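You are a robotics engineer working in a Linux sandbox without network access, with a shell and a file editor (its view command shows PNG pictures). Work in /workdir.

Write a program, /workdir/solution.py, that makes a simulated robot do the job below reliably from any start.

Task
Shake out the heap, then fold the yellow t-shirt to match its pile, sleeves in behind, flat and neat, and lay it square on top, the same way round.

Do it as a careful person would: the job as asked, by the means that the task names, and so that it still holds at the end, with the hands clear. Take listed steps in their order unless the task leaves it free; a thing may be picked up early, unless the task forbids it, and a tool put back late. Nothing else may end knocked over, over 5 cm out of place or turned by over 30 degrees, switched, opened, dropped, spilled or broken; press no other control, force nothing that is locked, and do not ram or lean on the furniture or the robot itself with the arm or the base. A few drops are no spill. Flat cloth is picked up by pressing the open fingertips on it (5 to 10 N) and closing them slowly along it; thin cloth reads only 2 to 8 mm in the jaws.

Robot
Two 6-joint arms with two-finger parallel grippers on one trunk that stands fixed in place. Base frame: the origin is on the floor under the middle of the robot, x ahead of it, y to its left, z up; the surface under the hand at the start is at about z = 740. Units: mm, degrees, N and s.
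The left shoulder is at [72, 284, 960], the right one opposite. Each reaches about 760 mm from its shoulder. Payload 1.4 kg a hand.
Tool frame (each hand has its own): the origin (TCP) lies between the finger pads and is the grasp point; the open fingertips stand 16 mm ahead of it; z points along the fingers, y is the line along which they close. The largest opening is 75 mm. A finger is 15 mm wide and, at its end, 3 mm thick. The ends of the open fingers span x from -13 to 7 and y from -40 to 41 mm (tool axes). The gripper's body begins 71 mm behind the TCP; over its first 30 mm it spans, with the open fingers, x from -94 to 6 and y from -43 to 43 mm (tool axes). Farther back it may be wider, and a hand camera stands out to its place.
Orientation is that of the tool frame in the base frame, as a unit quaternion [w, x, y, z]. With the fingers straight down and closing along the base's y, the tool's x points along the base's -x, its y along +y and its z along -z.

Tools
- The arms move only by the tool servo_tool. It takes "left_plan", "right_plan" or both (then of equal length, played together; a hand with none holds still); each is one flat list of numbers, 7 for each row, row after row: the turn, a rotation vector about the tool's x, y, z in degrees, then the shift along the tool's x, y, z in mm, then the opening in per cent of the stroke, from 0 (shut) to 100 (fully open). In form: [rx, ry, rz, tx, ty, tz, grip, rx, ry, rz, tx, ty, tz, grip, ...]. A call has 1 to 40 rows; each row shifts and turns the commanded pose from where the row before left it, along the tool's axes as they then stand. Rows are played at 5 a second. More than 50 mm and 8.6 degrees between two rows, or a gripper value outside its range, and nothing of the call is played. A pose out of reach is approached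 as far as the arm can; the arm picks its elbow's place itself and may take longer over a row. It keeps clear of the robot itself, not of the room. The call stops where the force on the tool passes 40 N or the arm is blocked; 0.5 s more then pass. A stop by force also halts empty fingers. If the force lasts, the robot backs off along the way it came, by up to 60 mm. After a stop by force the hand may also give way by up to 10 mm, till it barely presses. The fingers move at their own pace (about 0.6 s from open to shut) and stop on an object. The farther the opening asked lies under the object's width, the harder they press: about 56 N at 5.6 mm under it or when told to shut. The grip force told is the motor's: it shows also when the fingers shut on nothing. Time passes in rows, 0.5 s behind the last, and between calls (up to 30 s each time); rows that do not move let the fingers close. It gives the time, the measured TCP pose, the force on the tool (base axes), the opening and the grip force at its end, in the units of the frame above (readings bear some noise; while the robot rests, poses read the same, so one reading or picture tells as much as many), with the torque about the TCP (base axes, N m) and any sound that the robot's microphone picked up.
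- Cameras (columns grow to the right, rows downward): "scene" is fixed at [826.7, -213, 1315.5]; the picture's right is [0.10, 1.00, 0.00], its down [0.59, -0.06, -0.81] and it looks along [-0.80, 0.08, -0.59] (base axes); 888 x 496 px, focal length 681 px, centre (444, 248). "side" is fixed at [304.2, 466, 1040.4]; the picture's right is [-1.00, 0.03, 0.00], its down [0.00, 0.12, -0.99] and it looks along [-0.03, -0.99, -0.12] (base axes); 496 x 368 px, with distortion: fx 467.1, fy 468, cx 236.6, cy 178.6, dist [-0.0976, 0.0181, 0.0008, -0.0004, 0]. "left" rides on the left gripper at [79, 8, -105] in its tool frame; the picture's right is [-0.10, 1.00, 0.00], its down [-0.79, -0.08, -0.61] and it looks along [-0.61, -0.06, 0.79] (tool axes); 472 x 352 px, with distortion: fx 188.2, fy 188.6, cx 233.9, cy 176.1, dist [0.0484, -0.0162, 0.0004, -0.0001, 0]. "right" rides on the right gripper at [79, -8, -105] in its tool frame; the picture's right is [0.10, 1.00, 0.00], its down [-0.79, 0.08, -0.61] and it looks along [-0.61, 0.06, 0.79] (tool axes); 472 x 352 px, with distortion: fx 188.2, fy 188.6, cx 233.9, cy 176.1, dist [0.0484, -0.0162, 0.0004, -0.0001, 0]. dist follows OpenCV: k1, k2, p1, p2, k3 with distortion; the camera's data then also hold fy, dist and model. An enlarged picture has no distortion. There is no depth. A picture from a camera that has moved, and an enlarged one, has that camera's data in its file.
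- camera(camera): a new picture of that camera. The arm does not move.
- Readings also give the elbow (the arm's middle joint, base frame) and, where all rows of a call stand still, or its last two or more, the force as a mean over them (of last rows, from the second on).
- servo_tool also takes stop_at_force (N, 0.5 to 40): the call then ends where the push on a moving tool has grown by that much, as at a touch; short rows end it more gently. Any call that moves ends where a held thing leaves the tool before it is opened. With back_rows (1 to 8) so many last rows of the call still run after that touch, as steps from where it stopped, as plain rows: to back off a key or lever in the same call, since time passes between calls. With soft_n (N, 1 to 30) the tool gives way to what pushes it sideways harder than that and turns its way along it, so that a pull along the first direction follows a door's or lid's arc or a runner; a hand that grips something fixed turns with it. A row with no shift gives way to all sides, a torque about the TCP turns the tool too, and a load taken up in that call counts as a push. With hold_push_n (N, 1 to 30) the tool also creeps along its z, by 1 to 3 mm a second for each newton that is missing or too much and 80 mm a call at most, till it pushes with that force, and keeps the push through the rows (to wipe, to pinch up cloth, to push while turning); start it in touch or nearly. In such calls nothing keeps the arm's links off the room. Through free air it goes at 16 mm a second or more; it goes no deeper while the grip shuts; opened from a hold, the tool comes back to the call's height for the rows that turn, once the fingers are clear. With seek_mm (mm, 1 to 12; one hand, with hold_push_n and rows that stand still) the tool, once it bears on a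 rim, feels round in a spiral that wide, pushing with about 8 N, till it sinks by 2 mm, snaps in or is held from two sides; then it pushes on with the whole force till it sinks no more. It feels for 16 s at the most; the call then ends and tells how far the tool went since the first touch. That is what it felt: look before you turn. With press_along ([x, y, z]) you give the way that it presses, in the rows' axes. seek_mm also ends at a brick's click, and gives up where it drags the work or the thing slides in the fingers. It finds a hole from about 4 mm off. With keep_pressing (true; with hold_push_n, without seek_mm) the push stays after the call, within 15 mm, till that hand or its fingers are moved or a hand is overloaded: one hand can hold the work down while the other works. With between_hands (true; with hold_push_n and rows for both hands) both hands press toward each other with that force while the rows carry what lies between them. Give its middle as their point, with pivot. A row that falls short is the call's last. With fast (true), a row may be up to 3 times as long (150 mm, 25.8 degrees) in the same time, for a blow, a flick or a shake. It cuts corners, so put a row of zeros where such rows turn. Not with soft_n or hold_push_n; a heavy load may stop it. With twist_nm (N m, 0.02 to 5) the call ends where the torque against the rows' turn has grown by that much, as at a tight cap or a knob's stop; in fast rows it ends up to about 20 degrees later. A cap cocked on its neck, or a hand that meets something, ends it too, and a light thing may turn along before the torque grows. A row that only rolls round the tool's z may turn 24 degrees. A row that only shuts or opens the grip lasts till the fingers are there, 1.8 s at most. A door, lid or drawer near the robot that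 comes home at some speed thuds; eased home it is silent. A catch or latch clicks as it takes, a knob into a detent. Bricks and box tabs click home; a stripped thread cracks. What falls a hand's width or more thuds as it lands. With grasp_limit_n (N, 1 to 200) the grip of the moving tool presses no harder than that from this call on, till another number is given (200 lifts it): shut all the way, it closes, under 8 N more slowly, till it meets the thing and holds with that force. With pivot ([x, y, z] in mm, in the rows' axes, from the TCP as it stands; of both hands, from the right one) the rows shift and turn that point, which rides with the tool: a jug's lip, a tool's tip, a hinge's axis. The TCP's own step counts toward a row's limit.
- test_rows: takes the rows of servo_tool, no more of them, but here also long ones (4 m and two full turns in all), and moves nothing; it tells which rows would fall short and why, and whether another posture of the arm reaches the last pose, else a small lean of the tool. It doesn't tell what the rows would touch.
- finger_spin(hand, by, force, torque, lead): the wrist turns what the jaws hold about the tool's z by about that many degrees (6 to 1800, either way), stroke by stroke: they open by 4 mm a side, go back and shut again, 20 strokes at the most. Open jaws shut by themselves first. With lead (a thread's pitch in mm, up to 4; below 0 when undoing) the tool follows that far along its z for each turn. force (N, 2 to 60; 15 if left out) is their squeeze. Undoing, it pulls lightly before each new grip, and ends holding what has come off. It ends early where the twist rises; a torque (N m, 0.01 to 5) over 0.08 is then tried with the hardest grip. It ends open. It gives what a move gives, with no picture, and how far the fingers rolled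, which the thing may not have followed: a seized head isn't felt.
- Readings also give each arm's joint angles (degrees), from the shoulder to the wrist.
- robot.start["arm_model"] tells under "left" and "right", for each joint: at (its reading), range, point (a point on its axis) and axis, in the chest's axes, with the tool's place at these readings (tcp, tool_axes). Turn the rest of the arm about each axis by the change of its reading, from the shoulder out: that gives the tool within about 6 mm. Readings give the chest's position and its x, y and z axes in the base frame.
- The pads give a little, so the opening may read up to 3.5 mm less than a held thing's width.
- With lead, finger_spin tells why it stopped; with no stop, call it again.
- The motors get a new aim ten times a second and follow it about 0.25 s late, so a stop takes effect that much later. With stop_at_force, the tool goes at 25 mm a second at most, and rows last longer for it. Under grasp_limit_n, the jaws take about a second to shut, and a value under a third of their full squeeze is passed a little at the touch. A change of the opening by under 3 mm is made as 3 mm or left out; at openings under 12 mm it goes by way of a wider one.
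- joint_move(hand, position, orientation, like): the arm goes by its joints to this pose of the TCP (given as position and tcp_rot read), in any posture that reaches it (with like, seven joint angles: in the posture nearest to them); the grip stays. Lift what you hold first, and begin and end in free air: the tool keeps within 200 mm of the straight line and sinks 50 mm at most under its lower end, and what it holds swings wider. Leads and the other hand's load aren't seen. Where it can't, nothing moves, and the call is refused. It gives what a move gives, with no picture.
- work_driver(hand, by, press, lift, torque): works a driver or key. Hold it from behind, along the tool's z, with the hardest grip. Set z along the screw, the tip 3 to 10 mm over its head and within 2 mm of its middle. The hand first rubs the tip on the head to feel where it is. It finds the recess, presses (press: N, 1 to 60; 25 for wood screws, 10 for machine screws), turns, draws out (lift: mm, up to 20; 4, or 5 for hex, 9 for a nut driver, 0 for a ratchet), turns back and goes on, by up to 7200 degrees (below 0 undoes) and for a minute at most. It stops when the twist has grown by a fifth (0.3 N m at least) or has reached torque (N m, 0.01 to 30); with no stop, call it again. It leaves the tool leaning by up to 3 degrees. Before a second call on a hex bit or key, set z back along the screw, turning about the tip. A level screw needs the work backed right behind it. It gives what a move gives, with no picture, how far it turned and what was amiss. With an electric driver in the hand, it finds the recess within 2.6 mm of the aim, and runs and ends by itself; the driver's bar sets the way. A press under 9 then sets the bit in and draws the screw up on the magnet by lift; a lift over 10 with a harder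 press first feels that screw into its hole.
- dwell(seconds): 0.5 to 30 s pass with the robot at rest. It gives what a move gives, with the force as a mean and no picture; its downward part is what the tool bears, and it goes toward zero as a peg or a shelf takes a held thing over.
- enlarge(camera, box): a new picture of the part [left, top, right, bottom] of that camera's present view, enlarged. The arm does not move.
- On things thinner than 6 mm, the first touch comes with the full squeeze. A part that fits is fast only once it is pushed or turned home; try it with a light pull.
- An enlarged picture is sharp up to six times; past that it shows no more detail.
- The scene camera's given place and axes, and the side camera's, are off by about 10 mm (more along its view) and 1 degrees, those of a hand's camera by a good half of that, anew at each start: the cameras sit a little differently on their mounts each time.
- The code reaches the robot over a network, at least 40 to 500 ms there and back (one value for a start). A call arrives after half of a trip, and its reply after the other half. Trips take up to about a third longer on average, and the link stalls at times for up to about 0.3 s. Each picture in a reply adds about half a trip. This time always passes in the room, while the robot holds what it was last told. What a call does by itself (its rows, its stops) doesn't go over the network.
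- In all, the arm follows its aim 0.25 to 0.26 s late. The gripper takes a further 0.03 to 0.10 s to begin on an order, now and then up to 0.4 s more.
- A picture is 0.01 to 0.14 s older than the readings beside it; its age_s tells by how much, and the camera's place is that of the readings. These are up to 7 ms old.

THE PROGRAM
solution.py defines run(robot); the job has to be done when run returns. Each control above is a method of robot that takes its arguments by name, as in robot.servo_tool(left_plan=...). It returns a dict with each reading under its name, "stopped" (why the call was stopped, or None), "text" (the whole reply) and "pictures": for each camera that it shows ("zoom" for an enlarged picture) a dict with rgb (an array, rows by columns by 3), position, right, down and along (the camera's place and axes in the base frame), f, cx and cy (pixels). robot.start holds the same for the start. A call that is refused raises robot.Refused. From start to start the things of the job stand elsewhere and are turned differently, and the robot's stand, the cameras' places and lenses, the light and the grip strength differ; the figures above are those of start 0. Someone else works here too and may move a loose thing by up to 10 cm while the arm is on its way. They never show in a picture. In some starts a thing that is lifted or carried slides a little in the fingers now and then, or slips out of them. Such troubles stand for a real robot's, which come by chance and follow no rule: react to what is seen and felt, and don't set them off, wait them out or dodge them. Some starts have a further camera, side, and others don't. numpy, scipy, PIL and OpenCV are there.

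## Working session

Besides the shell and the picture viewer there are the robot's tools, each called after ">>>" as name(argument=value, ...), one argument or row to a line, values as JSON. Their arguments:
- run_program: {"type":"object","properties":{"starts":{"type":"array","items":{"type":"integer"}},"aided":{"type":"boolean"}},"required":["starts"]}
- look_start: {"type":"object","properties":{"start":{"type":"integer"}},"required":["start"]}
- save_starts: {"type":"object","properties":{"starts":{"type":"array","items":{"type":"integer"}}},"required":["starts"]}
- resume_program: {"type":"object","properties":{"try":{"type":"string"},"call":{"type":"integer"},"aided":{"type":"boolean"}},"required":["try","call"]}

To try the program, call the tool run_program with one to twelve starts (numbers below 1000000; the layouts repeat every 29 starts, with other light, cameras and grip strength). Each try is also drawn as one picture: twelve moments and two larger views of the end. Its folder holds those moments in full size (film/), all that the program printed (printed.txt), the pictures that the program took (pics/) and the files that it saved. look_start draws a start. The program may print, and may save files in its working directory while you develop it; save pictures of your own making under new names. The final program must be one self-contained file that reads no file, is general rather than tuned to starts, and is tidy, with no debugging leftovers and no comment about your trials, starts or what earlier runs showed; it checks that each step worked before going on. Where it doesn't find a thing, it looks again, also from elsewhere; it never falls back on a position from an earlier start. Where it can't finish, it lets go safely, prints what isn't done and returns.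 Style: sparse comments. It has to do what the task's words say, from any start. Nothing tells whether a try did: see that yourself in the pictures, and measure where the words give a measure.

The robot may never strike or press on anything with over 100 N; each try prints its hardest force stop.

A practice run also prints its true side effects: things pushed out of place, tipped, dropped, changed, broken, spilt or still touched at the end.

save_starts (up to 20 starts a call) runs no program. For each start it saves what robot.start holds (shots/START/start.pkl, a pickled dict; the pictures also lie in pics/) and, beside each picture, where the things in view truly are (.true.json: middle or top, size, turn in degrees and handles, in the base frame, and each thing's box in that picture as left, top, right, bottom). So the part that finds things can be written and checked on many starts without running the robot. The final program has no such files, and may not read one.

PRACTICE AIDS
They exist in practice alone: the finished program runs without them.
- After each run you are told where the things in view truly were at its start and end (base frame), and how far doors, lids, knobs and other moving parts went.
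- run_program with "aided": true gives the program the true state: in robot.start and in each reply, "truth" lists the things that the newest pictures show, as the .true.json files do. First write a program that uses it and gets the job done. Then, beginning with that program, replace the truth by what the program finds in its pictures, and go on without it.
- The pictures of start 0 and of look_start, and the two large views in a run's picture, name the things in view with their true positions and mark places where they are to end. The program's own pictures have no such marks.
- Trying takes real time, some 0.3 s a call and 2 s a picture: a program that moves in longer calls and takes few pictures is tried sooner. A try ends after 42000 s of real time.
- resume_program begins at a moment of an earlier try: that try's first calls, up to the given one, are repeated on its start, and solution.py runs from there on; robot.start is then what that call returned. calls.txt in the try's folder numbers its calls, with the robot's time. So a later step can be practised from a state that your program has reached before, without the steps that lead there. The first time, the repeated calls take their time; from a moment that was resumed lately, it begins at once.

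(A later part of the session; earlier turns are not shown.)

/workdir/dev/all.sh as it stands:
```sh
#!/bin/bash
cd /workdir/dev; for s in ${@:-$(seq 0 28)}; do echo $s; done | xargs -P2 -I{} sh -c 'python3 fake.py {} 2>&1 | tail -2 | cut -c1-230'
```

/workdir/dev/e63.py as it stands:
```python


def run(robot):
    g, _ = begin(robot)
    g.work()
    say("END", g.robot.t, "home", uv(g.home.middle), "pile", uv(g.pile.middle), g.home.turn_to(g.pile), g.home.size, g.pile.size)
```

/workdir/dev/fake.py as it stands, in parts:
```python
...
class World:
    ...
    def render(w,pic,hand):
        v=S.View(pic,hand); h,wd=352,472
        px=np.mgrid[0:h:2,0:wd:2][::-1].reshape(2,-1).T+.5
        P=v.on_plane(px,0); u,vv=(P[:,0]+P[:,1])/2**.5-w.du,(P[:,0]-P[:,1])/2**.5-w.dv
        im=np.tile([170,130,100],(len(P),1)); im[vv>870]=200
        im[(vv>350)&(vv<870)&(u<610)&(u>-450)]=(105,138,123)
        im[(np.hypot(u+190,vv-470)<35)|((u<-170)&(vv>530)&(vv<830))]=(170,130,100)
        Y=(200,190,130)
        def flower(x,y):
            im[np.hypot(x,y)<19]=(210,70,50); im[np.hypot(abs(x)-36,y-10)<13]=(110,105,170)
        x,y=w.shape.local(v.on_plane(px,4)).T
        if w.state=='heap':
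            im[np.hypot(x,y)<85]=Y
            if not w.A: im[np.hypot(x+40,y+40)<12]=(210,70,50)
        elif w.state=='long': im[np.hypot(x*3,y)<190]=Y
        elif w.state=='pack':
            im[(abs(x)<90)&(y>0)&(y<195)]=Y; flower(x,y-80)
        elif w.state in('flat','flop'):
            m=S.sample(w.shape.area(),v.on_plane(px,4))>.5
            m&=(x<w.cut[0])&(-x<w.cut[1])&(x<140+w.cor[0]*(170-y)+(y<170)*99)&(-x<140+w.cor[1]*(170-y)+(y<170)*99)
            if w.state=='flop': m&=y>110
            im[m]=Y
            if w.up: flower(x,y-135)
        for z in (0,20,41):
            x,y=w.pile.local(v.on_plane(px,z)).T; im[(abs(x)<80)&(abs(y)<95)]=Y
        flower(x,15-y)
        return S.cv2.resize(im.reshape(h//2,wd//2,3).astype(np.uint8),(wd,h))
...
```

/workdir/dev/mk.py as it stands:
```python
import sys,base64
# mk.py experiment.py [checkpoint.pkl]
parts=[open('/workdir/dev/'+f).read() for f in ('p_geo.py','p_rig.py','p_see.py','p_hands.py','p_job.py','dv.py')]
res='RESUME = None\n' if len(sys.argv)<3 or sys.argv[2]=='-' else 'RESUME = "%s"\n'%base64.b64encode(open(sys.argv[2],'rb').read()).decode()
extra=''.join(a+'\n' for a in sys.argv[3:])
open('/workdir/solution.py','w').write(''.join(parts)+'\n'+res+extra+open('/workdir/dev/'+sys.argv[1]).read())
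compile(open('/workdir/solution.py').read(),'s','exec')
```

```bash
cd /workdir/dev && cat p_hands.py; cat judge.py
```

```text
# ---------------------------------------------------------------- handling cloth

def tool_axes(closing, tilt=(0.0, 0.0)):
    """Fingers down and closing along a heading, then tilted by a horizontal vector of degrees."""
    return turned(np.r_[-left_of(tilt), 0]) @ rot(UP, closing - 90) @ rot(Y, 180)


SPAN, FLIP = 425.0, 25.0
Grip = namedtuple("Grip", "xy normal scoop tolerance turn", defaults=(0, 30.0, 0.0))
Bite = namedtuple("Bite", "p R opening shift scoop")


class Hands(Rig):
    shift, level = {}, 40.0

    def level_poses(self, hand, p, closings):
        """Poses at p with both fingertips level, for each closing heading and tilt, and how awkward each one is."""
        closing, tilt = (a.ravel() for a in np.meshgrid(closings, np.arange(-64, 65, 4.0), indexing="ij"))
        R = rot(UP, closing - 90) @ rot(Y, 180 - tilt)
        p = p + np.outer(7.5 * np.abs(np.sin(np.radians(tilt))), UP)
        roll = inverse(hand, p, R)[0][5]
        good = reachable(hand, p, R, self.front) & (slack(hand, p - 20 * UP, R) > 3) & (slack(hand, p + 50 * UP, R) > 3) & (abs(roll) < 104)
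        cost = (tilt / 35) ** 2 + (roll / 200) ** 2 + (np.maximum(BEAM + 70 - (p + R @ BULK[0])[:, 0], 0) / 30) ** 2
        return p, R, closing, roll, np.where(good, cost, np.inf)

    def pinch_poses(self, hand, grip):
        """Level poses that close along the grip's normal or near it and leave room to turn."""
        xy = grip.xy + self.front[:2] * max(0, self.front[2] + 18 - grip.xy @ self.front[:2])
        p, R, closing, roll, cost = self.level_poses(hand, at(xy), heading(grip.normal) + np.arange(0, 360, 7.5))
        return p, R, cost + (wrap(closing - heading(grip.normal), 180) / grip.tolerance) ** 2 + (np.maximum(abs(roll - grip.turn) - 105, 0) / 30) ** 2

    def poses_like(self, hand, wanted, first, last):
        """Poses at last whose stance also reaches first, and how far each one is from the wanted axes."""
        stances = np.mgrid[-32:73:8, -48:49:8, -104:105:13].reshape(3, -1)
        before, R = (axes_of(hand, p, stances) for p in (first, last))
        parts = last + BULK @ np.swapaxes(R, 1, 2)
        grazing = (sample(grown(self.clutter, 35), parts[..., :2]) > 0) & (parts[..., 2] < TABLE + 120)
        good = reachable(hand, first, before, self.front) & reachable(hand, last, R, self.front) & ~grazing.any(1)
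        return np.tile(last, (len(R), 1)), R, np.where(good, np.sum((before - wanted) ** 2 * [1, 3, 1], axis=(1, 2)), np.inf)

    def choose_poses(self, options, wish=20):
        """Of each hand's poses, the least awkward ones that keep the arms off the beam and apart, if they can by as much as wished."""
        def rated(hand, cost, p, R):
            return cost + (max(0, 14 - beam_gap(skeleton(hand, p, R))) / 9) ** 2, skeleton(hand, p + 62 * UP, R), (p, R)

        ranked = [[rated(h, cost[k], p[k], R[k]) for k in np.argsort(cost)[:200] if np.isfinite(cost[k])] for h, (p, R, cost) in options.items()]
        best, least = None, np.inf
        for option in sorted(itertools.product(*ranked), key=lambda poses: sum(pose[0] for pose in poses)):
            costs, arms, poses = zip(*option)
            if sum(costs) >= least:
                break
            room = clearance(arms) if len(arms) > 1 else np.inf
            cost = sum(costs) + (max(0, wish - room) / 16) ** 2
            if room > 20 and cost < least:
                best, least = dict(zip(options, poses)), cost
        if best is None:
            raise OutOfReach("the cloth lies out of reach")
        return best

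    def bite(self, p, R, normal, scoop, deeper):
        """How to close on the cloth. The inner fingertip stays and pins it; in a scoop the outer one starts on the table beyond its edge."""
        way = R[:2, 1] * np.sign(R[:2, 1] @ normal + 1e-6)
        if not scoop:
            return Bite(p - np.r_[normal * deeper, 0], R, 26.0, -way * 11 * min(1.0, 2 * way @ normal), False)
        rims = [min(54, to_rim(grown(self.mask, 4), p[:2], side * way)) for side in (1, -1)]
        if sum(rims) <= 60:
            return Bite(p + np.r_[way * (rims[0] - rims[1]) / 2 - normal * deeper, 0], R, sum(rims) + 10, np.zeros(2), True)
        way, rim = (way, rims[0]) if rims[0] <= rims[1] + 25 * way @ normal else (-way, rims[1])
        outer, inner = min(rim, 32) + 4 - deeper, scoop + deeper
        tilted = rot(np.r_[left_of(way), 0], min(8, 13.5 - inner / 2)) @ R
        return Bite(p + np.r_[way * (outer - inner) / 2, 3], tilted, outer + inner, -way * (outer + inner - 5) / 2, True)

    def approach(self, poses, grips, above):
        paths = {}
        for h, (p, stance) in poses.items():
            now, hover = self.target(h)[0], 90 if h == "right" else max(above, 55)
            lifted, over = (np.r_[now[:2], max(now[2], p[2] + hover)], None, None), (p + hover * UP, stance, grips[h])
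            paths[h] = [lifted, over if h == "right" else lifted, over, (p + above * UP, None, None)]
        self.go(speed=75, turn=16, **paths)

    def aim(self, hand, p, height):
        """The command that brings the hovering hand over p, by its own camera and its tracking error."""
        self.shift[hand], agreement = misplacement(self.view(hand), self.mask, p[:2], height)
        self.note("aim", hand, uv(self.shift[hand]), agreement, self.lag(hand))
        if agreement < 0.6:
            raise Failed("the cloth is not where it was seen")
        return p + np.r_[self.shift[hand] - self.lag(hand)[:2], 0]

    def depth(self, hand, p, extra):
        """How far below a surface the hand is commanded so as to press on it: the arm is softer the farther it reaches."""
        return np.interp(np.linalg.norm((p - BASE[hand])[:2]), [220, 350, 700], [4, 9 + extra, 24 + extra])

    def pressing(self, hand, p, depth):
        """The command that presses at p; a stretched arm would slide outward."""
        out = (p - BASE[hand])[:2]
        return p - np.r_[unit(out) * min(19, depth * np.interp(np.linalg.norm(out), [420, 560, 700], [0.1, 0.5, 0.62])), depth]

    def press(self, points, extra=0.0):
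        """Sets the fingertips down until the soft arm gives way, and tells how deep each hand is then commanded."""
        depth = {h: self.depth(h, p, extra) for h, p in points.items()}
        paths = {h: [(p + 8 * UP, None, None), (self.pressing(h, p, depth[h]), None, None, 3)] for h, p in points.items()}
        for _ in range(4):
            self.go(speed=18, **paths)
            short = [h for h in points if self.lag(h)[2] < min(11, self.depth(h, points[h], 0) + 3) and self.force(h)[2] < 12]
            if not short:
                break
            depth.update({h: 1.2 * depth[h] + 4 for h in short})
            paths = {h: [(self.pressing(h, p, depth[h]), None, None, 2)] for h, p in points.items()}
        return depth

    def pinch(self, **grips):
        """Takes the cloth at its edge and tells which mapped points the hands hold. A hand that misses bites deeper."""
        chosen, empty = self.choose_poses({h: self.pinch_poses(h, grip) for h, grip in grips.items()}, 40), list(grips)
        for deeper in (0, 7, 12):
            self.close_on({h: self.bite(*chosen[h], unit(grips[h].normal), grips[h].scoop * (deeper < 10), deeper) for h in empty})
            if not deeper:
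                untouched = dict(self.shift)
            empty = [h for h in grips if self.opening(h) < 1.5]
            if not empty:
                held, self.shift = {h: self.position(h)[:2] - self.shift[h] for h in grips}, untouched
                return held
        raise Failed("the fingers did not catch the cloth")

    def close_on(self, bites):
        width = {h: b.opening / 0.75 for h, b in bites.items()}
        meet = {h: np.r_[b.shift, 0] for h, b in bites.items()}
        camera = min((b.R @ BULK[0])[2] for b in bites.values())
        self.approach({h: (b.p, stance_of(h, b.p, b.R)) for h, b in bites.items()}, width, np.clip(85 - camera, 34, 70))
        points = {h: self.aim(h, b.p, 8 if b.scoop else 3) for h, b in bites.items()}
        depth = self.press(points, 3)
        self.note("pressed", *points)
        lead = {h: b.scoop * abs(left_of((b.p - BASE[h])[:2]) @ unit(b.shift) / 600) ** 2 for h, b in bites.items()}
        steps = ((0.35, 0.6, 0), (0.7, 1, 2), (1, 0.8, 0), (1, 0.3, 3))
        self.go(**{h: [(self.pressing(h, p + meet[h] * (k + ahead * lead[h]), depth[h] + sink), None, width[h] * max(0, 1 - 1.2 * k))
                       for k, ahead, sink in steps] for h, p in points.items()})
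        self.note("closed", *points)
        self.go(**{h: [(p + meet[h] + 12 * UP, None, 0)] for h, p in points.items()})
        self.note("pinched", *points)

    def holding(self, *hands):
        return all(self.opening(h) > 0.6 for h in hands)

    def tilted(self, hand, p, tilt, turn=0.0):
        """The stance at p that keeps the present closing heading, turned, and tilts the fingers."""
        return stance_of(hand, p, tool_axes(self.closing(hand) + turn, tilt))

    def let_go(self, width=36, **away):
        """Opens a little and draws the fingers off, each hand its given way, and up."""
        steps = ((2, 0, 0.6), (6, 0, 1), (22, 3, 1), (32, 20, 1), (34, 70, 1))
        self.go(**{h: [(self.target(h)[0] + np.r_[way * a, b], None, width * c) for a, b, c in steps] for h, way in away.items()})

    def closing(self, hand):
        R = axes_of(hand, *self.target(hand))
        upright = turned(np.degrees(np.arccos(-R[2, 2])) * unit(np.cross(R[:, 2], -UP))) @ R
        return heading(upright[:2, 1])

    def upright(self, hand, p, closing, most=20):
        """A stance with the fingers down; the left hand leans away from the right arm when it comes near."""
        stance = stance_of(hand, p, tool_axes(closing))
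        if hand == "right":
            return stance
        return 30, np.interp(p[:2] @ self.along, [-40, 100], [-25, 0]), np.clip(stance[2], -30, most)

    def pair(self, points, turn):
        """Poses for both hands close together, leaning apart as far as they must."""
        inward = unit((points["left"] - points["right"])[:2])
        for lean in range(0, 40, 4):
            stances = {"left": np.add(self.upright("left", points["left"], self.closing("left") + turn, 100), (lean, 0, 0)),
                       "right": self.tilted("right", points["right"], inward * lean, turn)}
            poses = {h: within_reach(h, points[h], stances[h], self.front) for h in BASE}
            if clearance([skeleton(h, p, axes_of(h, p, stance)) for h, (p, stance) in poses.items()]) > 16:
                break
        return {h: (*pose, None) for h, pose in poses.items()}

    def take_line(self):
        """Notes how far apart the hands hold the cloth and how they stand to the line between them."""
        line = (self.position("right") - self.position("left"))[:2]
        self.apart = np.linalg.norm(line)
        self.twist = {h: self.closing(h) - heading(line) for h in BASE}

    def line(self, middle, height, across):
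        """Both hands holding the cloth along across, which points from the left hand to the right."""
        points = {h: at(middle + side * across * self.apart / 2, height) for h, side in zip(BASE, (-1, 1))}
        return {h: (p, self.upright(h, p, heading(across) + self.twist[h]), None) for h, p in points.items()}

    def both(self, rows):
        return {h: [row[h] for row in rows] for h in BASE}

    def stretch(self, middle, height, across, step):
        """Draws the hands apart until the cloth holds them back."""
        while self.apart < SPAN:
            self.apart = min(self.apart + step, SPAN)
            self.go(**self.both([self.line(middle, height, across)]))
            span = np.linalg.norm(self.position("left") - self.position("right"))
            self.note("stretch", self.apart, span)
            if np.linalg.norm(self.target("left")[0] - self.target("right")[0]) > span + 16 or not self.holding(*BASE):
                self.apart = span + 2
                break

    def clear_left(self):
        p = self.target("left")[0]
        self.go(speed=90, turn=18, left=[(0.5 * (p + PARKED["left"]) + 30 * UP, (25, 0, 0), None), (PARKED["left"], (10, 0, 0), 100)])

    def turn_over(self, outward, goal, arch, floor=13):
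        """Carries the edge in the right hand over to goal in an arch, turning the hand as the cloth turns."""
        start = self.position("right")[:2]
        turn = np.clip(-2 * wrap(self.closing("right") - heading(outward), 180), -60, 60)
        height = arch * np.linalg.norm(goal - start) / 2
        points = [at(start + (goal - start) * (1 - np.cos(a)) / 2, floor + max(0, height - floor + 3) * np.sin(a)) for a in np.radians([40, 70, 100, 130, 160, 180])]
        self.go(speed=35, turn=14, right=[(p, self.tilted("right", p, outward * 40 * k, turn * k), None) for p, k in zip(points, (0.1, 0.3, 0.55, 0.8, 1, 1))])
        self.note("folded", "right")
        self.let_go(right=-outward)

    def turn_over_with_both(self, down, pull, goals):
        """Lifts the edge in both hands, draws the cloth back by pull, and carries the edge over to the goals."""
        flip = rot(np.r_[left_of(down), 0], FLIP)
        ends = self.choose_poses({h: self.poses_like(h, flip @ axes_of(h, *self.target(h)), at(goals[h], 20), at(goals[h] + 62 * down, 40)) for h in BASE})
        paths = {}
        for h, (end, R) in ends.items():
            start, stance = self.position(h)[:2] + pull, self.target(h)[1]
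            way, change = goals[h] - start, stance_of(h, end, R) - stance
            paths[h] = [(at(start + 16 * down - back, 62), None, None) for back in (pull, 0)]
            for a in np.radians([65, 95, 125, 150, 168, 180]):
                share = (1 - np.cos(a)) / 2
                paths[h].append((at(start + way * share, 20 + (0.37 * way @ down - 20) * np.sin(a)), stance + change * share, None))
        self.go(speed=32, **paths)
        self.note("halved", *BASE)
        self.let_go(26, left=1.8 * down, right=1.8 * down)
        self.clear_left()

    def slide(self, start, goal, closing, turn, height=4.0, extra=3.0):
        """Presses the open fingertips on cloth and slides it over the table, turning it."""
        closings = np.arange(0, 360, 5.0)
        steps = [self.level_poses("right", at(start + (goal - start) * k, height), closings + turn * k) for k in np.linspace(0, 1, 7)]
        costs = np.array([cost.reshape(len(closings), -1) for *_, cost in steps])
        rolls = np.take_along_axis(np.array([step[3] for step in steps]).reshape(costs.shape), costs.argmin(2)[..., None], 2)[..., 0]
        totals = costs.min(2).sum(0) + (wrap(closings - closing, 180) / 15) ** 2 + np.where(np.abs(np.diff(rolls, axis=0)).max(0) > 90, np.inf, 0)
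        if np.isinf(totals.min()):
            raise OutOfReach("the cloth cannot be slid that far")
        picks = totals.argmin() * costs.shape[2] + costs[:, totals.argmin()].argmin(1)
        poses = [(p[k], stance_of("right", p[k], R[k])) for (p, R, *_), k in zip(steps, picks)]
        self.approach({"right": poses[0]}, {"right": 100}, 30)
        lag = self.lag("right") * [1, 1, 0]
        depth = self.press({"right": poses[0][0] - lag}, extra)["right"]
        self.note("pressed", "right")
        depths = depth * np.array([self.depth("right", p, extra) for p, _ in poses]) / self.depth("right", poses[0][0], extra)
        self.go(speed=22, turn=8, right=[(self.pressing("right", p, d), stance, None) for (p, stance), d in zip(poses[1:], depths[1:])])
        self.go(right=[(self.target("right")[0] + np.r_[goal - self.position("right")[:2], 0], None, None)])
        self.note("slid", "right")
        self.go(right=[(at(goal, height + 15), None, None), (at(goal, height + 90), None, None)])

    def rise(self, *hands):
        low = [h for h in hands if self.target(h)[0][2] < TABLE + 110]
        if low:
            self.go(**{h: [(at(self.target(h)[0], 150), None, None)] for h in low})

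    def draw(self, start, goal):
        """Draws the pile by the flat of a finger, set short of its middle to keep the hand's body off it, and feels its height."""
        out = start - BASE["right"][:2]
        p, way = at(start - unit(out) * np.clip(np.linalg.norm(out) - 705, 32, 50), self.level), np.r_[goal - start, 0]
        self.rise("right")
        self.go(right=[(p + 80 * UP, (58, 0, 90), 0), (p + 20 * UP, None, None)])
        self.press({"right": p}, 18)
        self.note("on pile", "right")
        end = self.position("right") + way + 6 * UP
        self.go(speed=16, right=[(self.target("right")[0] + way, None, None)])
        self.go(speed=16, right=[(self.target("right")[0] + (end - self.position("right")) * [1, 1, 0], None, None)])
        self.note("drawn", "right")
        self.go(right=[(end + 12 * UP, None, None), (end + 110 * UP, (30, 0, 45), 100)])
        self.level = end[2] - TABLE

    def shunt(self, points):
        """Pushes along the table with the shut fingertips, through points with the way they face, and backs off."""
        roll = np.copysign(90, np.mean([wrap(heading(facing) - radial("right", xy)) for xy, facing in points]))

        def pose(xy, facing, short, height):
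            reach = np.linalg.norm(xy - BASE["right"][:2])
            side = np.interp(reach, [520, 680], [26, 3]) * np.sin(np.radians(heading(facing) - radial("right", xy)))
            return at(xy - short * facing, height), (np.interp(reach, [450, 700], [32, 58]), side, roll), 0

        self.rise("right")
        self.go(right=[pose(*points[0], 50, 130), pose(*points[0], 42, 36)])
        self.go(speed=16, right=[pose(*points[0], 38, 12), pose(*points[0], 26, 7)])
        self.note("behind", "right")
        lag = self.lag("right")
        points = [(xy - lag[:2], facing) for xy, facing in points]
        with suppress(Stopped):
            self.go(speed=14, turn=5, guard=14, right=[pose(*point, 0, 5.5 - 0.8 * lag[2]) for point in points])
        self.note("pushed", "right")
        end = min(points, key=lambda point: np.linalg.norm(point[0] - self.position("right")[:2]))[1]
        self.go(right=[pose(self.target("right")[0][:2], end, *back) for back in ((30, 12), (60, 60), (80, 150))])

    def survey(self, xy, near=-190, far=170):
        """Views from above of the table around xy."""
        head, radius = radial("right", xy), np.linalg.norm(xy - BASE["right"][:2])
        radii = np.clip(np.linspace(radius + near + 30, radius + far - 110, 3 if far - near > 300 else 2), 220, 500)
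        self.rise("right")
        return [self.look("right", polar("right", head, r, 1000), (0, 0, 0)) for r in radii]

    def inspect(self, xy):
        """Two views of a small thing, from its left and from its right."""
        distance = np.linalg.norm(xy - BASE["right"][:2])
        radius, spread = np.interp(distance, [270, 460, 790], [190, 370, 540]), np.degrees(58 / distance)
        self.rise("right")
        return [self.look("right", polar("right", radial("right", xy) + side * spread, radius, 1000), (0, 0, 0)) for side in (-1, 1)]

    def note(self, *what):
        pass
import sys,glob,pickle,numpy as np
np.set_printoptions(precision=0,suppress=True,linewidth=200)
for g in sys.argv[1:]:
  for r in sorted(glob.glob('/workdir/runs/'+g),key=lambda d:int(d.split('start')[1])):
    fs=sorted(glob.glob(r+'/v*.pkl'))
    if not fs: continue
    d=pickle.load(open(fs[-1],'rb')); t,p=d['truth']['yellow t-shirt'],d['pile']
    if t['centre'][2]<785: print(r[14:],'not stacked'); continue
    a=np.radians(p['yaw']+90); k=np.array([np.cos(a),np.sin(a)]); M=np.array([[-k[1],k[0]],k])
    loc=lambda q:(np.array(q)[...,:2]-p['centre'][:2])@M.T
    C=loc(t['corners']); C=C[np.argsort(np.arctan2(C[:,1],C[:,0]))]
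    lo,hi=C.min(0),C.max(0)
    print(r[14:].ljust(12),'size',hi-lo-[180,199],'edges out',np.r_[-lo[0]-90,hi[0]-90,-lo[1]-99.5,hi[1]-99.5],'corners in',(np.abs(C)-[90,99.5]).ravel(),'mid',loc(t['centre']),'neck',loc(t['neck']),t['neck'][2]-781,'top',t['top_z']-781,t['lies_open'])
```

```bash
cd /workdir/runs && grep -h "END" 067_*/log.txt 076_*/log.txt | cut -c1-160; for d in 067_* 076_*; do echo -n "$d "; grep -m1 " box " $d/log.txt; done; nproc; df -h /workdir | tail -1
```

```text
END 502.0 home [461. 642.] pile [487. 656.] -12.374397277832031 [166. 197.] [207. 189.]
END 444.3 home [366. 608.] pile [384. 612.] -9.023130416870117 [162. 195.] [186. 190.]
END 425.0 home [511. 551.] pile [505. 549.] 4.58185577392581 [162. 194.] [187. 195.]
END 472.7 home [421. 655.] pile [437. 655.] 5.68492317199707 [168. 198.] [190. 189.]
END 381.3 home [504. 524.] pile [519. 511.] 6.3401947021484375 [160. 191.] [216. 204.]
END 406.2 home [479. 643.] pile [494. 647.] -6.777946472167969 [159. 186.] [205. 189.]
END 516.5 home [391. 589.] pile [408. 590.] -9.462318420410185 [162. 194.] [194. 190.]
END 400.1 home [441. 618.] pile [452. 627.] 11.142887115478516 [161. 192.] [184. 192.]
END 496.5 home [433. 581.] pile [420. 584.] -6.4633026123046875 [164. 197.] [169. 197.]
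END 983.0 home [411. 686.] pile [414. 703.] -27.854900360107422 [157. 194.] [188. 194.]
END 476.0 home [377. 687.] pile [416. 698.] -25.06201171875 [163. 192.] [182. 202.]
END 557.6 home [329. 653.] pile [420. 650.] -6.389781951904297 [160. 190.] [179. 198.]
END 541.8 home [482. 609.] pile [474. 605.] 4.844001770019531 [162. 193.] [188. 211.]
END 552.2 home [468. 584.] pile [472. 578.] 5.599334716796875 [163. 194.] [178. 183.]
END 477.0 home [458. 589.] pile [449. 586.] 10.304847717285156 [164. 194.] [170. 198.]
END 764.0 home [477. 627.] pile [479. 631.] 8.52792549133298 [160. 186.] [187. 185.]
END 509.7 home [503. 550.] pile [512. 560.] 8.259441375732422 [168. 197.] [186. 196.]
END 443.9 home [448. 488.] pile [457. 504.] -8.249351501464844 [162. 193.] [187. 181.]
END 439.8 home [483. 534.] pile [481. 548.] -1.1288337707519531 [164. 194.] [184. 191.]
END 396.0 home [468. 537.] pile [466. 543.] 9.706647872924805 [159. 185.] [186. 187.]
END 469.8 home [442. 505.] pile [446. 524.] 2.745716094970703 [164. 192.] [188. 188.]
END 352.8 home [448. 503.] pile [434. 515.] -1.9749336242675781 [163. 193.] [162. 191.]
END 450.6 home [467. 610.] pile [470. 614.] -8.97262954711914 [163. 193.] [185. 191.]
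END 411.9 home [487. 501.] pile [495. 505.] 3.6076507568359375 [159. 193.] [184. 193.]
067_start29     box [461. 642.] theta 92 [166. 197.] fill 0.94
067_start31     box [366. 608.] theta 95 [162. 195.] fill 0.94
067_start32     box [511. 551.] theta 87 [162. 194.] fill 0.94
067_start35     box [421. 655.] theta 104 [168. 198.] fill 0.94
067_start37     box [504. 524.] theta 78 [160. 191.] fill 0.94
067_start38     box [479. 643.] theta 119 [159. 186.] fill 0.95
067_start39     box [391. 589.] theta 81 [162. 194.] fill 0.95
067_start42     box [441. 618.] theta 98 [161. 192.] fill 0.94
067_start44     box [433. 581.] theta 55 [164. 197.] fill 0.95
067_start45     box [411. 686.] theta 73 [157. 194.] fill 0.94
067_start48     box [377. 687.] theta 71 [163. 192.] fill 0.95
067_start50     box [329. 653.] theta 91 [160. 190.] fill 0.94
076_start30     box [482. 609.] theta 95 [162. 193.] fill 0.94
076_start33     box [468. 584.] theta 56 [163. 194.] fill 0.94
076_start34     box [458. 589.] theta 90 [164. 194.] fill 0.94
076_start36     box [477. 627.] theta 117 [160. 186.] fill 0.95
076_start40     box [503. 550.] theta 96 [168. 197.] fill 0.94
076_start41     box [448. 488.] theta 88 [162. 193.] fill 0.94
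076_start43     box [483. 534.] theta 82 [164. 194.] fill 0.94
076_start46     box [468. 537.] theta 120 [159. 185.] fill 0.95
076_start47     box [442. 505.] theta 101 [164. 192.] fill 0.95
076_start49     box [448. 503.] theta 90 [163. 193.] fill 0.95
076_start55     box [467. 610.] theta 81 [163. 193.] fill 0.94
076_start57     box [487. 501.] theta 91 [159. 193.] fill 0.93
2
/dev/vda        252G  7.3G   74G   9% /
```

```bash
cd /workdir/dev && sed -i 's/im\[(abs(x)<90)&(y>0)&(y<195)\]=Y/im[(abs(x)<97)\&(y>0)\&(y<195)]=Y/' fake.py && grep -n "abs(x)<97" fake.py && python3 mk.py e63.py && ./all.sh 2>&1 | cut -c1-200; grep -l "CLOSE\|GAVE\|FAILED" /tmp/fake*/log.txt
```

```text
76:            im[(abs(x)<97)&(y>0)&(y<195)]=Y; flower(x,y-80)
start 1 ['END 309.3999999999999 home [483. 621.] pile [472. 629.] 1.1982955932617188 [177. 196.] [149. 179.]'] pushes 4 slides 1
start 0 ['END 352.5999999999998 home [474. 641.] pile [464. 644.] 2.6714630126953125 [181. 197.] [151. 178.]'] pushes 4 slides 1
start 2 ['END 307.99999999999994 home [377. 623.] pile [367. 625.] 0.0 [173. 196.] [151. 180.]'] pushes 4 slides 1
start 3 ['END 314.79999999999984 home [510. 548.] pile [498. 560.] -0.24782943725585938 [177. 197.] [151. 181.]'] pushes 4 slides 1
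start 5 ['END 322.39999999999986 home [456. 605.] pile [450. 612.] 2.2906112670898153 [177. 197.] [151. 179.]'] pushes 4 slides 2
start 4 ['END 337.19999999999976 home [481. 589.] pile [481. 596.] 0.0727386474609375 [170. 205.] [152. 179.]'] pushes 6 slides 1
start 6 ['END 331.4 home [414. 669.] pile [410. 676.] 2.3758563995361044 [176. 194.] [150. 179.]'] pushes 3 slides 1
start 7 ['END 337.7999999999999 home [476. 634.] pile [462. 636.] -2.1625499725341797 [180. 194.] [150. 179.]'] pushes 3 slides 1
start 8 ['END 308.1999999999998 home [510. 532.] pile [499. 540.] -2.6776275634765625 [176. 199.] [153. 179.]'] pushes 4 slides 1
start 9 ['END 340.5999999999998 home [475. 639.] pile [468. 644.] 2.5645046234131144 [180. 194.] [150. 179.]'] pushes 3 slides 1
start 10 ['END 344.79999999999995 home [395. 595.] pile [376. 601.] 1.7453193664550781 [171. 199.] [151. 179.]'] pushes 4 slides 1
start 11 ['END 350.9999999999998 home [474. 602.] pile [462. 610.] -2.6425514221191406 [181. 197.] [152. 179.]'] pushes 4 slides 1
start 12 ['END 312.39999999999986 home [455. 511.] pile [445. 518.] -0.08150100708007812 [174. 196.] [151. 179.]'] pushes 4 slides 1
start 13 ['END 313.5999999999998 home [446. 635.] pile [444. 642.] -2.3591651916503906 [176. 194.] [154. 178.]'] pushes 4 slides 1
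start 14 ['END 351.7999999999998 home [474. 602.] pile [462. 610.] -2.6425514221191406 [181. 197.] [152. 179.]'] pushes 4 slides 1
start 15 ['END 352.19999999999976 home [474. 602.] pile [462. 610.] -2.6425514221191406 [181. 197.] [152. 179.]'] pushes 4 slides 1
start 16 ['END 346.59999999999985 home [474. 602.] pile [470. 617.] -0.7639007568359375 [181. 197.] [151. 180.]'] pushes 4 slides 1
start 17 ['END 315.1999999999999 home [474. 602.] pile [462. 610.] -2.6425514221191406 [181. 197.] [152. 179.]'] pushes 4 slides 1
start 18 ['END 351.7999999999998 home [474. 602.] pile [462. 610.] -2.6425514221191406 [181. 197.] [152. 179.]'] pushes 4 slides 1
start 19 ['END 360.9999999999999 home [378. 697.] pile [378. 702.] -3.478595733642578 [170. 203.] [153. 179.]'] pushes 4 slides 2
start 20 ['END 315.1999999999999 home [474. 602.] pile [462. 610.] -2.6425514221191406 [181. 197.] [152. 179.]'] pushes 4 slides 1
start 21 ['END 355.9999999999998 home [339. 661.] pile [333. 664.] -2.9821739196777344 [172. 198.] [150. 180.]'] pushes 5 slides 1
start 22 ['END 351.7999999999998 home [474. 602.] pile [462. 610.] -2.6425514221191406 [181. 197.] [152. 179.]'] pushes 4 slides 1
start 23 ['END 351.9999999999998 home [474. 602.] pile [462. 610.] -2.6425514221191406 [181. 197.] [152. 179.]'] pushes 4 slides 1
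start 24 ['END 315.1999999999999 home [474. 602.] pile [462. 610.] -2.6425514221191406 [181. 197.] [152. 179.]'] pushes 4 slides 1
start 25 ['END 351.19999999999976 home [474. 602.] pile [462. 610.] -2.6425514221191406 [181. 197.] [152. 179.]'] pushes 4 slides 1
start 26 ['END 346.59999999999985 home [474. 602.] pile [470. 617.] -0.7639007568359375 [181. 197.] [151. 180.]'] pushes 4 slides 1
start 27 ['END 344.59999999999974 home [446. 577.] pile [442. 589.] 0.3871307373047159 [171. 200.] [151. 178.]'] pushes 4 slides 1
start 28 ['END 307.39999999999975 home [488. 516.] pile [478. 525.] 3.3569679260253906 [176. 195.] [150. 179.]'] pushes 4 slides 1
```

>>> run_program(
  starts=[51,52,53,54,56,58,59,74,75,77,78,79],
  aided=true,
)

```text
start 51: the program ran to its end; ended at 485 s after 336 calls; force stops 0; side effects: tee pile was pushed out of place; picture: runs/077_start51/film.png
truly, at the start (base frame, mm): yellow t-shirt middle [401.0, -243.0, 773.0], its own corners (two of the hem, then the upper outer ends) [[326.0, -189.0, 750.0], [365.0, -263.0, 741.0], [410.0, -346.0, 745.0], [432.0, -153.0, 741.0]], the middle of its top edge [488.0, -274.0, 745.0], 21% lying open; steel pot middle [198.0, -467.0, 768.0], turned 135.0 degrees; brass sieve middle [136.0, -508.0, 764.0], turned 135.0 degrees; splash ring middle [98.0, -567.0, 747.0], turned 135.0 degrees; washer lid middle [19.0, -589.0, 750.0], turned 135.0 degrees
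truly, at the end (base frame, mm): yellow t-shirt middle [727.0, -34.0, 794.0], its own corners (two of the hem, then the upper outer ends) [[774.0, -101.0, 789.0], [715.0, -82.0, 793.0], [760.0, -52.0, 796.0], [725.0, -6.0, 785.0]], the middle of its top edge [726.0, -134.0, 783.0], 29% lying open; steel pot middle [198.0, -467.0, 768.0], turned 135.0 degrees; door middle [475.0, 546.0, 999.0], turned to 0.0 degrees (shut 0.0, open 100.0); brass sieve middle [136.0, -508.0, 764.0], turned 135.0 degrees; splash ring middle [98.0, -567.0, 747.0], turned 135.0 degrees; wooden caddy middle [251.0, -675.0, 756.0], turned -135.0 degrees
truly, parts that move: door turns from 0 (shut) to 100 (open) degrees: 0 at the start, 0 to 0 on the way, 0 at the end; door lever turns from 0 (shut) to 40 (open) degrees: -0 at the start, -0 to -0 on the way, -0 at the end

start 52: the program ran to its end; ended at 407 s after 303 calls; force stops 0; side effects: none; picture: runs/077_start52/film.png
truly, at the start (base frame, mm): yellow t-shirt middle [401.0, -243.0, 773.0], its own corners (two of the hem, then the upper outer ends) [[326.0, -189.0, 750.0], [365.0, -263.0, 741.0], [410.0, -346.0, 745.0], [432.0, -153.0, 741.0]], the middle of its top edge [488.0, -274.0, 745.0], 21% lying open; steel pot middle [198.0, -467.0, 768.0], turned 135.0 degrees; brass sieve middle [136.0, -508.0, 764.0], turned 135.0 degrees; splash ring middle [98.0, -567.0, 747.0], turned 135.0 degrees; wooden caddy middle [251.0, -675.0, 756.0], turned -135.0 degrees; washer lid middle [19.0, -589.0, 750.0], turned 135.0 degrees
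truly, at the end (base frame, mm): yellow t-shirt middle [752.0, -44.0, 793.0], its own corners (two of the hem, then the upper outer ends) [[808.0, -99.0, 789.0], [776.0, -91.0, 795.0], [778.0, -50.0, 792.0], [723.0, -52.0, 785.0]], the middle of its top edge [781.0, -141.0, 790.0], 30% lying open; steel pot middle [198.0, -467.0, 768.0], turned 135.0 degrees; door middle [475.0, 546.0, 999.0], turned to 0.0 degrees (shut 0.0, open 100.0); brass sieve middle [136.0, -508.0, 764.0], turned 135.0 degrees; splash ring middle [98.0, -567.0, 747.0], turned 135.0 degrees; door lever middle [679.0, 342.0, 1021.0], turned to -0.0 degrees (shut 0.0, open 40.0); wooden caddy middle [251.0, -675.0, 756.0], turned -135.0 degrees; washer lid middle [19.0, -589.0, 750.0], turned 135.0 degrees
truly, parts that move: door turns from 0 (shut) to 100 (open) degrees: 0 at the start, 0 to 0 on the way, 0 at the end; door lever turns from 0 (shut) to 40 (open) degrees: -0 at the start, -0 to -0 on the way, -0 at the end

start 53: the program ran to its end; ended at 503 s after 319 calls; force stops 0; side effects: none; picture: runs/077_start53/film.png
truly, at the start (base frame, mm): yellow t-shirt middle [398.0, -245.0, 773.0], its own corners (two of the hem, then the upper outer ends) [[473.0, -299.0, 750.0], [434.0, -225.0, 741.0], [389.0, -142.0, 745.0], [367.0, -335.0, 741.0]], the middle of its top edge [311.0, -214.0, 745.0], 21% lying open; steel pot middle [198.0, -467.0, 768.0], turned 135.0 degrees; door middle [475.0, 546.0, 999.0], turned to 0.0 degrees (shut 0.0, open 100.0); brass sieve middle [136.0, -508.0, 764.0], turned 135.0 degrees; wooden caddy middle [251.0, -675.0, 756.0], turned -135.0 degrees; door lever middle [679.0, 342.0, 1021.0], turned to -0.0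 degrees (shut 0.0, open 40.0)
truly, at the end (base frame, mm): yellow t-shirt middle [687.0, -61.0, 792.0], its own corners (two of the hem, then the upper outer ends) [[752.0, -88.0, 789.0], [702.0, -115.0, 787.0], [733.0, -47.0, 793.0], [667.0, -42.0, 785.0]], the middle of its top edge [740.0, -148.0, 787.0], 30% lying open; steel pot middle [198.0, -467.0, 768.0], turned 135.0 degrees; brass sieve middle [136.0, -508.0, 764.0], turned 135.0 degrees; door middle [475.0, 546.0, 999.0], turned to 0.0 degrees (shut 0.0, open 100.0); splash ring middle [98.0, -567.0, 747.0], turned 135.0 degrees; wooden caddy middle [251.0, -675.0, 756.0], turned -135.0 degrees; door lever middle [679.0, 342.0, 1021.0], turned to -0.0 degrees (shut 0.0, open 40.0); washer lid middle [19.0, -589.0, 750.0], turned 135.0 degrees
truly, parts that move: door turns from 0 (shut) to 100 (open) degrees: 0 at the start, 0 to 0 on the way, 0 at the end; door lever turns from 0 (shut) to 40 (open) degrees: -0 at the start, -0 to -0 on the way, -0 at the end

start 54: the program ran to its end; ended at 616 s after 363 calls; force stops 0; side effects: none; picture: runs/077_start54/film.png
truly, at the start (base frame, mm): yellow t-shirt middle [401.0, -243.0, 773.0], its own corners (two of the hem, then the upper outer ends) [[326.0, -189.0, 750.0], [365.0, -263.0, 741.0], [410.0, -346.0, 745.0], [432.0, -153.0, 741.0]], the middle of its top edge [488.0, -274.0, 745.0], 21% lying open; steel pot middle [198.0, -467.0, 768.0], turned 135.0 degrees; brass sieve middle [136.0, -508.0, 764.0], turned 135.0 degrees; splash ring middle [98.0, -567.0, 747.0], turned 135.0 degrees; wooden caddy middle [251.0, -675.0, 756.0], turned -135.0 degrees; washer lid middle [19.0, -589.0, 750.0], turned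 135.0 degrees
truly, at the end (base frame, mm): yellow t-shirt middle [382.0, -272.0, 753.0], its own corners (two of the hem, then the upper outer ends) [[388.0, -362.0, 749.0], [330.0, -329.0, 754.0], [377.0, -311.0, 749.0], [363.0, -251.0, 745.0]], the middle of its top edge [354.0, -351.0, 746.0], 30% lying open; steel pot middle [198.0, -467.0, 768.0], turned 135.0 degrees; brass sieve middle [136.0, -508.0, 764.0], turned 135.0 degrees; door middle [475.0, 546.0, 999.0], turned to 0.0 degrees (shut 0.0, open 100.0); splash ring middle [98.0, -567.0, 747.0], turned 135.0 degrees; door lever middle [679.0, 342.0, 1021.0], turned to -0.0 degrees (shut 0.0, open 40.0); wooden caddy middle [251.0, -675.0, 756.0], turned -135.0 degrees; washer lid middle [19.0, -589.0, 750.0], turned 135.0 degrees
truly, parts that move: door turns from 0 (shut) to 100 (open) degrees: 0 at the start, 0 to 0 on the way, 0 at the end; door lever turns from 0 (shut) to 40 (open) degrees: -0 at the start, -0 to -0 on the way, -0 at the end
Not done: the folded shirt does not lie square on its pile

start 56: the program ran to its end; ended at 418 s after 304 calls; force stops 0; side effects: none; picture: runs/077_start56/film.png
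truly, at the start (base frame, mm): yellow t-shirt middle [436.0, -279.0, 773.0], its own corners (two of the hem, then the upper outer ends) [[361.0, -224.0, 750.0], [400.0, -298.0, 741.0], [445.0, -381.0, 745.0], [468.0, -188.0, 741.0]], the middle of its top edge [524.0, -309.0, 745.0], 21% lying open; steel pot middle [233.0, -502.0, 768.0], turned 135.0 degrees; door middle [511.0, 511.0, 999.0], turned to 0.0 degrees (shut 0.0, open 100.0); brass sieve middle [171.0, -543.0, 764.0], turned 135.0 degrees; door lever middle [715.0, 306.0, 1021.0], turned to -0.0 degrees (shut 0.0, open 40.0); wooden caddy middle [286.0, -711.0, 756.0], turned -135.0 degrees
truly, at the end (base frame, mm): yellow t-shirt middle [745.0, -95.0, 793.0], its own corners (two of the hem, then the upper outer ends) [[806.0, -117.0, 786.0], [792.0, -135.0, 792.0], [750.0, -74.0, 794.0], [738.0, -137.0, 790.0]], the middle of its top edge [804.0, -171.0, 789.0], 30% lying open; steel pot middle [233.0, -502.0, 768.0], turned 135.0 degrees; door middle [511.0, 511.0, 999.0], turned to 0.0 degrees (shut 0.0, open 100.0); brass sieve middle [171.0, -543.0, 764.0], turned 135.0 degrees; door lever middle [715.0, 306.0, 1021.0], turned to -0.0 degrees (shut 0.0, open 40.0); wooden caddy middle [286.0, -711.0, 756.0], turned -135.0 degrees
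truly, parts that move: door turns from 0 (shut) to 100 (open) degrees: 0 at the start, 0 to 0 on the way, 0 at the end; door lever turns from 0 (shut) to 40 (open) degrees: -0 at the start, -0 to -0 on the way, -0 at the end

start 58: the program ran to its end; ended at 553 s after 326 calls; force stops 0; side effects: none; picture: runs/077_start58/film.png
truly, at the start (base frame, mm): yellow t-shirt middle [401.0, -243.0, 773.0], its own corners (two of the hem, then the upper outer ends) [[326.0, -189.0, 750.0], [365.0, -263.0, 741.0], [410.0, -346.0, 745.0], [432.0, -153.0, 741.0]], the middle of its top edge [488.0, -274.0, 745.0], 21% lying open; steel pot middle [198.0, -467.0, 768.0], turned 135.0 degrees; brass sieve middle [136.0, -508.0, 764.0], turned 135.0 degrees; splash ring middle [98.0, -567.0, 747.0], turned 135.0 degrees; wooden caddy middle [251.0, -675.0, 756.0], turned -135.0 degrees; washer lid middle [19.0, -589.0, 750.0], turned 135.0 degrees
truly, at the end (base frame, mm): yellow t-shirt middle [779.0, -133.0, 792.0], its own corners (two of the hem, then the upper outer ends) [[830.0, -177.0, 787.0], [792.0, -191.0, 795.0], [804.0, -127.0, 796.0], [782.0, -102.0, 785.0]], the middle of its top edge [827.0, -222.0, 790.0], 30% lying open; steel pot middle [198.0, -467.0, 768.0], turned 135.0 degrees; door middle [475.0, 546.0, 999.0], turned to 0.0 degrees (shut 0.0, open 100.0); brass sieve middle [136.0, -508.0, 764.0], turned 135.0 degrees; splash ring middle [98.0, -567.0, 747.0], turned 135.0 degrees; door lever middle [679.0, 342.0, 1021.0], turned to -0.0 degrees (shut 0.0, open 40.0); wooden caddy middle [251.0, -675.0, 756.0], turned -135.0 degrees; washer lid middle [19.0, -589.0, 750.0], turned 135.0 degrees
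truly, parts that move: door turns from 0 (shut) to 100 (open) degrees: 0 at the start, 0 to 0 on the way, 0 at the end; door lever turns from 0 (shut) to 40 (open) degrees: -0 at the start, -0 to -0 on the way, -0 at the end

start 59: the program ran to its end; ended at 458 s after 306 calls; force stops 0; side effects: none; picture: runs/077_start59/film.png
truly, at the start (base frame, mm): yellow t-shirt middle [434.0, -209.0, 773.0], its own corners (two of the hem, then the upper outer ends) [[509.0, -264.0, 750.0], [469.0, -190.0, 741.0], [424.0, -107.0, 745.0], [402.0, -300.0, 741.0]], the middle of its top edge [346.0, -178.0, 745.0], 21% lying open; steel pot middle [233.0, -431.0, 768.0], turned 135.0 degrees; brass sieve middle [171.0, -472.0, 764.0], turned 135.0 degrees; wooden caddy middle [286.0, -640.0, 756.0], turned -135.0 degrees
truly, at the end (base frame, mm): yellow t-shirt middle [787.0, -98.0, 794.0], its own corners (two of the hem, then the upper outer ends) [[843.0, -126.0, 790.0], [808.0, -167.0, 792.0], [822.0, -81.0, 798.0], [794.0, -93.0, 786.0]], the middle of its top edge [851.0, -174.0, 783.0], 28% lying open; steel pot middle [233.0, -431.0, 768.0], turned 135.0 degrees; brass sieve middle [171.0, -472.0, 764.0], turned 135.0 degrees; splash ring middle [133.0, -532.0, 747.0], turned 135.0 degrees; wooden caddy middle [286.0, -640.0, 756.0], turned -135.0 degrees; door middle [511.0, 581.0, 999.0], turned to 0.0 degrees (shut 0.0, open 100.0); door lever middle [715.0, 377.0, 1021.0], turned to -0.0 degrees (shut 0.0, open 40.0)
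truly, parts that move: door turns from 0 (shut) to 100 (open) degrees: 0 at the start, 0 to 0 on the way, 0 at the end; door lever turns from 0 (shut) to 40 (open) degrees: -0 at the start, -0 to -0 on the way, -0 at the end

start 74: the program ran to its end; ended at 548 s after 342 calls; force stops 0; side effects: none; picture: runs/077_start74/film.png
truly, at the start (base frame, mm): yellow t-shirt middle [436.0, -279.0, 773.0], its own corners (two of the hem, then the upper outer ends) [[361.0, -224.0, 750.0], [400.0, -298.0, 741.0], [445.0, -381.0, 745.0], [468.0, -188.0, 741.0]], the middle of its top edge [524.0, -309.0, 745.0], 21% lying open; steel pot middle [233.0, -502.0, 768.0], turned 135.0 degrees; brass sieve middle [171.0, -543.0, 764.0], turned 135.0 degrees; splash ring middle [133.0, -602.0, 747.0], turned 135.0 degrees; wooden caddy middle [286.0, -711.0, 756.0], turned -135.0 degrees; washer lid middle [54.0, -624.0, 750.0], turned 135.0 degrees
truly, at the end (base frame, mm): yellow t-shirt middle [787.0, -196.0, 794.0], its own corners (two of the hem, then the upper outer ends) [[857.0, -198.0, 786.0], [828.0, -223.0, 786.0], [819.0, -179.0, 803.0], [785.0, -169.0, 785.0]], the middle of its top edge [871.0, -253.0, 779.0], 29% lying open; steel pot middle [233.0, -502.0, 768.0], turned 135.0 degrees; door middle [511.0, 511.0, 999.0], turned to 0.0 degrees (shut 0.0, open 100.0); brass sieve middle [171.0, -543.0, 764.0], turned 135.0 degrees; splash ring middle [133.0, -602.0, 747.0], turned 135.0 degrees; door lever middle [715.0, 306.0, 1021.0], turned to -0.0 degrees (shut 0.0, open 40.0); wooden caddy middle [286.0, -711.0, 756.0], turned -135.0 degrees; washer lid middle [54.0, -624.0, 750.0], turned 135.0 degrees
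truly, parts that move: door turns from 0 (shut) to 100 (open) degrees: 0 at the start, 0 to 0 on the way, 0 at the end; door lever turns from 0 (shut) to 40 (open) degrees: -0 at the start, -0 to -0 on the way, -0 at the end

start 75: the program ran to its end; ended at 438 s after 284 calls; force stops 0; side effects: none; picture: runs/077_start75/film.png
truly, at the start (base frame, mm): yellow t-shirt middle [398.0, -245.0, 773.0], its own corners (two of the hem, then the upper outer ends) [[473.0, -299.0, 750.0], [434.0, -225.0, 741.0], [389.0, -142.0, 745.0], [367.0, -335.0, 741.0]], the middle of its top edge [311.0, -214.0, 745.0], 21% lying open; steel pot middle [198.0, -467.0, 768.0], turned 135.0 degrees; brass sieve middle [136.0, -508.0, 764.0], turned 135.0 degrees; splash ring middle [98.0, -567.0, 747.0], turned 135.0 degrees; wooden caddy middle [251.0, -675.0, 756.0], turned -135.0 degrees
truly, at the end (base frame, mm): yellow t-shirt middle [706.0, -51.0, 792.0], its own corners (two of the hem, then the upper outer ends) [[778.0, -93.0, 789.0], [723.0, -115.0, 786.0], [734.0, -61.0, 799.0], [691.0, -78.0, 788.0]], the middle of its top edge [735.0, -142.0, 788.0], 31% lying open; steel pot middle [198.0, -467.0, 768.0], turned 135.0 degrees; door middle [475.0, 546.0, 999.0], turned to 0.0 degrees (shut 0.0, open 100.0); brass sieve middle [136.0, -508.0, 764.0], turned 135.0 degrees; splash ring middle [98.0, -567.0, 747.0], turned 135.0 degrees; door lever middle [679.0, 342.0, 1021.0], turned to -0.0 degrees (shut 0.0, open 40.0); wooden caddy middle [251.0, -675.0, 756.0], turned -135.0 degrees; washer lid middle [19.0, -589.0, 750.0], turned 135.0 degrees
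truly, parts that move: door turns from 0 (shut) to 100 (open) degrees: 0 at the start, 0 to 0 on the way, 0 at the end; door lever turns from 0 (shut) to 40 (open) degrees: -0 at the start, -0 to -0 on the way, -0 at the end

start 77: the program ran to its end; ended at 500 s after 370 calls; force stops 0; side effects: none; picture: runs/077_start77/film.png
truly, at the start (base frame, mm): yellow t-shirt middle [365.0, -349.0, 773.0], its own corners (two of the hem, then the upper outer ends) [[290.0, -295.0, 750.0], [330.0, -369.0, 741.0], [375.0, -452.0, 745.0], [397.0, -259.0, 741.0]], the middle of its top edge [453.0, -380.0, 745.0], 21% lying open; door middle [440.0, 440.0, 999.0], turned to 0.0 degrees (shut 0.0, open 100.0); steel pot middle [163.0, -573.0, 768.0], turned 135.0 degrees; door lever middle [644.0, 236.0, 1021.0], turned to -0.0 degrees (shut 0.0, open 40.0)
truly, at the end (base frame, mm): yellow t-shirt middle [751.0, -181.0, 790.0], its own corners (two of the hem, then the upper outer ends) [[838.0, -168.0, 789.0], [824.0, -216.0, 792.0], [788.0, -211.0, 790.0], [763.0, -201.0, 785.0]], the middle of its top edge [828.0, -193.0, 790.0], 31% lying open; door middle [440.0, 440.0, 999.0], turned to 0.0 degrees (shut 0.0, open 100.0); steel pot middle [163.0, -573.0, 768.0], turned 135.0 degrees; door lever middle [644.0, 236.0, 1021.0], turned to -0.0 degrees (shut 0.0, open 40.0)
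truly, parts that move: door turns from 0 (shut) to 100 (open) degrees: 0 at the start, 0 to 0 on the way, 0 at the end; door lever turns from 0 (shut) to 40 (open) degrees: -0 at the start, -0 to -0 on the way, -0 at the end

start 78: the program ran to its end; ended at 366 s after 278 calls; force stops 0; side effects: none; picture: runs/077_start78/film.png
truly, at the start (base frame, mm): yellow t-shirt middle [398.0, -245.0, 773.0], its own corners (two of the hem, then the upper outer ends) [[473.0, -299.0, 750.0], [434.0, -225.0, 741.0], [389.0, -142.0, 745.0], [367.0, -335.0, 741.0]], the middle of its top edge [311.0, -214.0, 745.0], 21% lying open; steel pot middle [198.0, -467.0, 768.0], turned 135.0 degrees; brass sieve middle [136.0, -508.0, 764.0], turned 135.0 degrees; splash ring middle [98.0, -567.0, 747.0], turned 135.0 degrees; wooden caddy middle [251.0, -675.0, 756.0], turned -135.0 degrees; washer lid middle [19.0, -589.0, 750.0], turned 135.0 degrees
truly, at the end (base frame, mm): yellow t-shirt middle [662.0, -59.0, 794.0], its own corners (two of the hem, then the upper outer ends) [[730.0, -80.0, 793.0], [683.0, -113.0, 789.0], [705.0, -57.0, 792.0], [648.0, -44.0, 786.0]], the middle of its top edge [740.0, -110.0, 784.0], 29% lying open; steel pot middle [198.0, -467.0, 768.0], turned 135.0 degrees; door middle [475.0, 546.0, 999.0], turned to 0.0 degrees (shut 0.0, open 100.0); brass sieve middle [136.0, -508.0, 764.0], turned 135.0 degrees; splash ring middle [98.0, -567.0, 747.0], turned 135.0 degrees; wooden caddy middle [251.0, -675.0, 756.0], turned -135.0 degrees; washer lid middle [19.0, -589.0, 750.0], turned 135.0 degrees
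truly, parts that move: door turns from 0 (shut) to 100 (open) degrees: 0 at the start, 0 to 0 on the way, 0 at the end; door lever turns from 0 (shut) to 40 (open) degrees: -0 at the start, -0 to -0 on the way, -0 at the end

start 79: the program ran to its end; ended at 492 s after 346 calls; force stops 0; side effects: none; picture: runs/077_start79/film.png
truly, at the start (base frame, mm): yellow t-shirt middle [365.0, -349.0, 773.0], its own corners (two of the hem, then the upper outer ends) [[290.0, -295.0, 750.0], [330.0, -369.0, 741.0], [375.0, -452.0, 745.0], [397.0, -259.0, 741.0]], the middle of its top edge [453.0, -380.0, 745.0], 21% lying open; steel pot middle [163.0, -573.0, 768.0], turned 135.0 degrees; brass sieve middle [100.0, -614.0, 764.0], turned 135.0 degrees; door lever middle [644.0, 236.0, 1021.0], turned to -0.0 degrees (shut 0.0, open 40.0)
truly, at the end (base frame, mm): yellow t-shirt middle [734.0, -212.0, 794.0], its own corners (two of the hem, then the upper outer ends) [[819.0, -236.0, 792.0], [765.0, -275.0, 793.0], [777.0, -214.0, 803.0], [719.0, -183.0, 787.0]], the middle of its top edge [773.0, -294.0, 789.0], 28% lying open; door middle [440.0, 440.0, 999.0], turned to 0.0 degrees (shut 0.0, open 100.0); steel pot middle [163.0, -573.0, 768.0], turned 135.0 degrees; door lever middle [644.0, 236.0, 1021.0], turned to -0.0 degrees (shut 0.0, open 40.0); brass sieve middle [100.0, -614.0, 764.0], turned 135.0 degrees; splash ring middle [62.0, -673.0, 747.0], turned 135.0 degrees
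truly, parts that move: door lever turns from 0 (shut) to 40 (open) degrees: -0 at the start, -0 to -0 on the way, -0 at the end; door turns from 0 (shut) to 100 (open) degrees: 0 at the start, 0 to 0 on the way, 0 at the end
```

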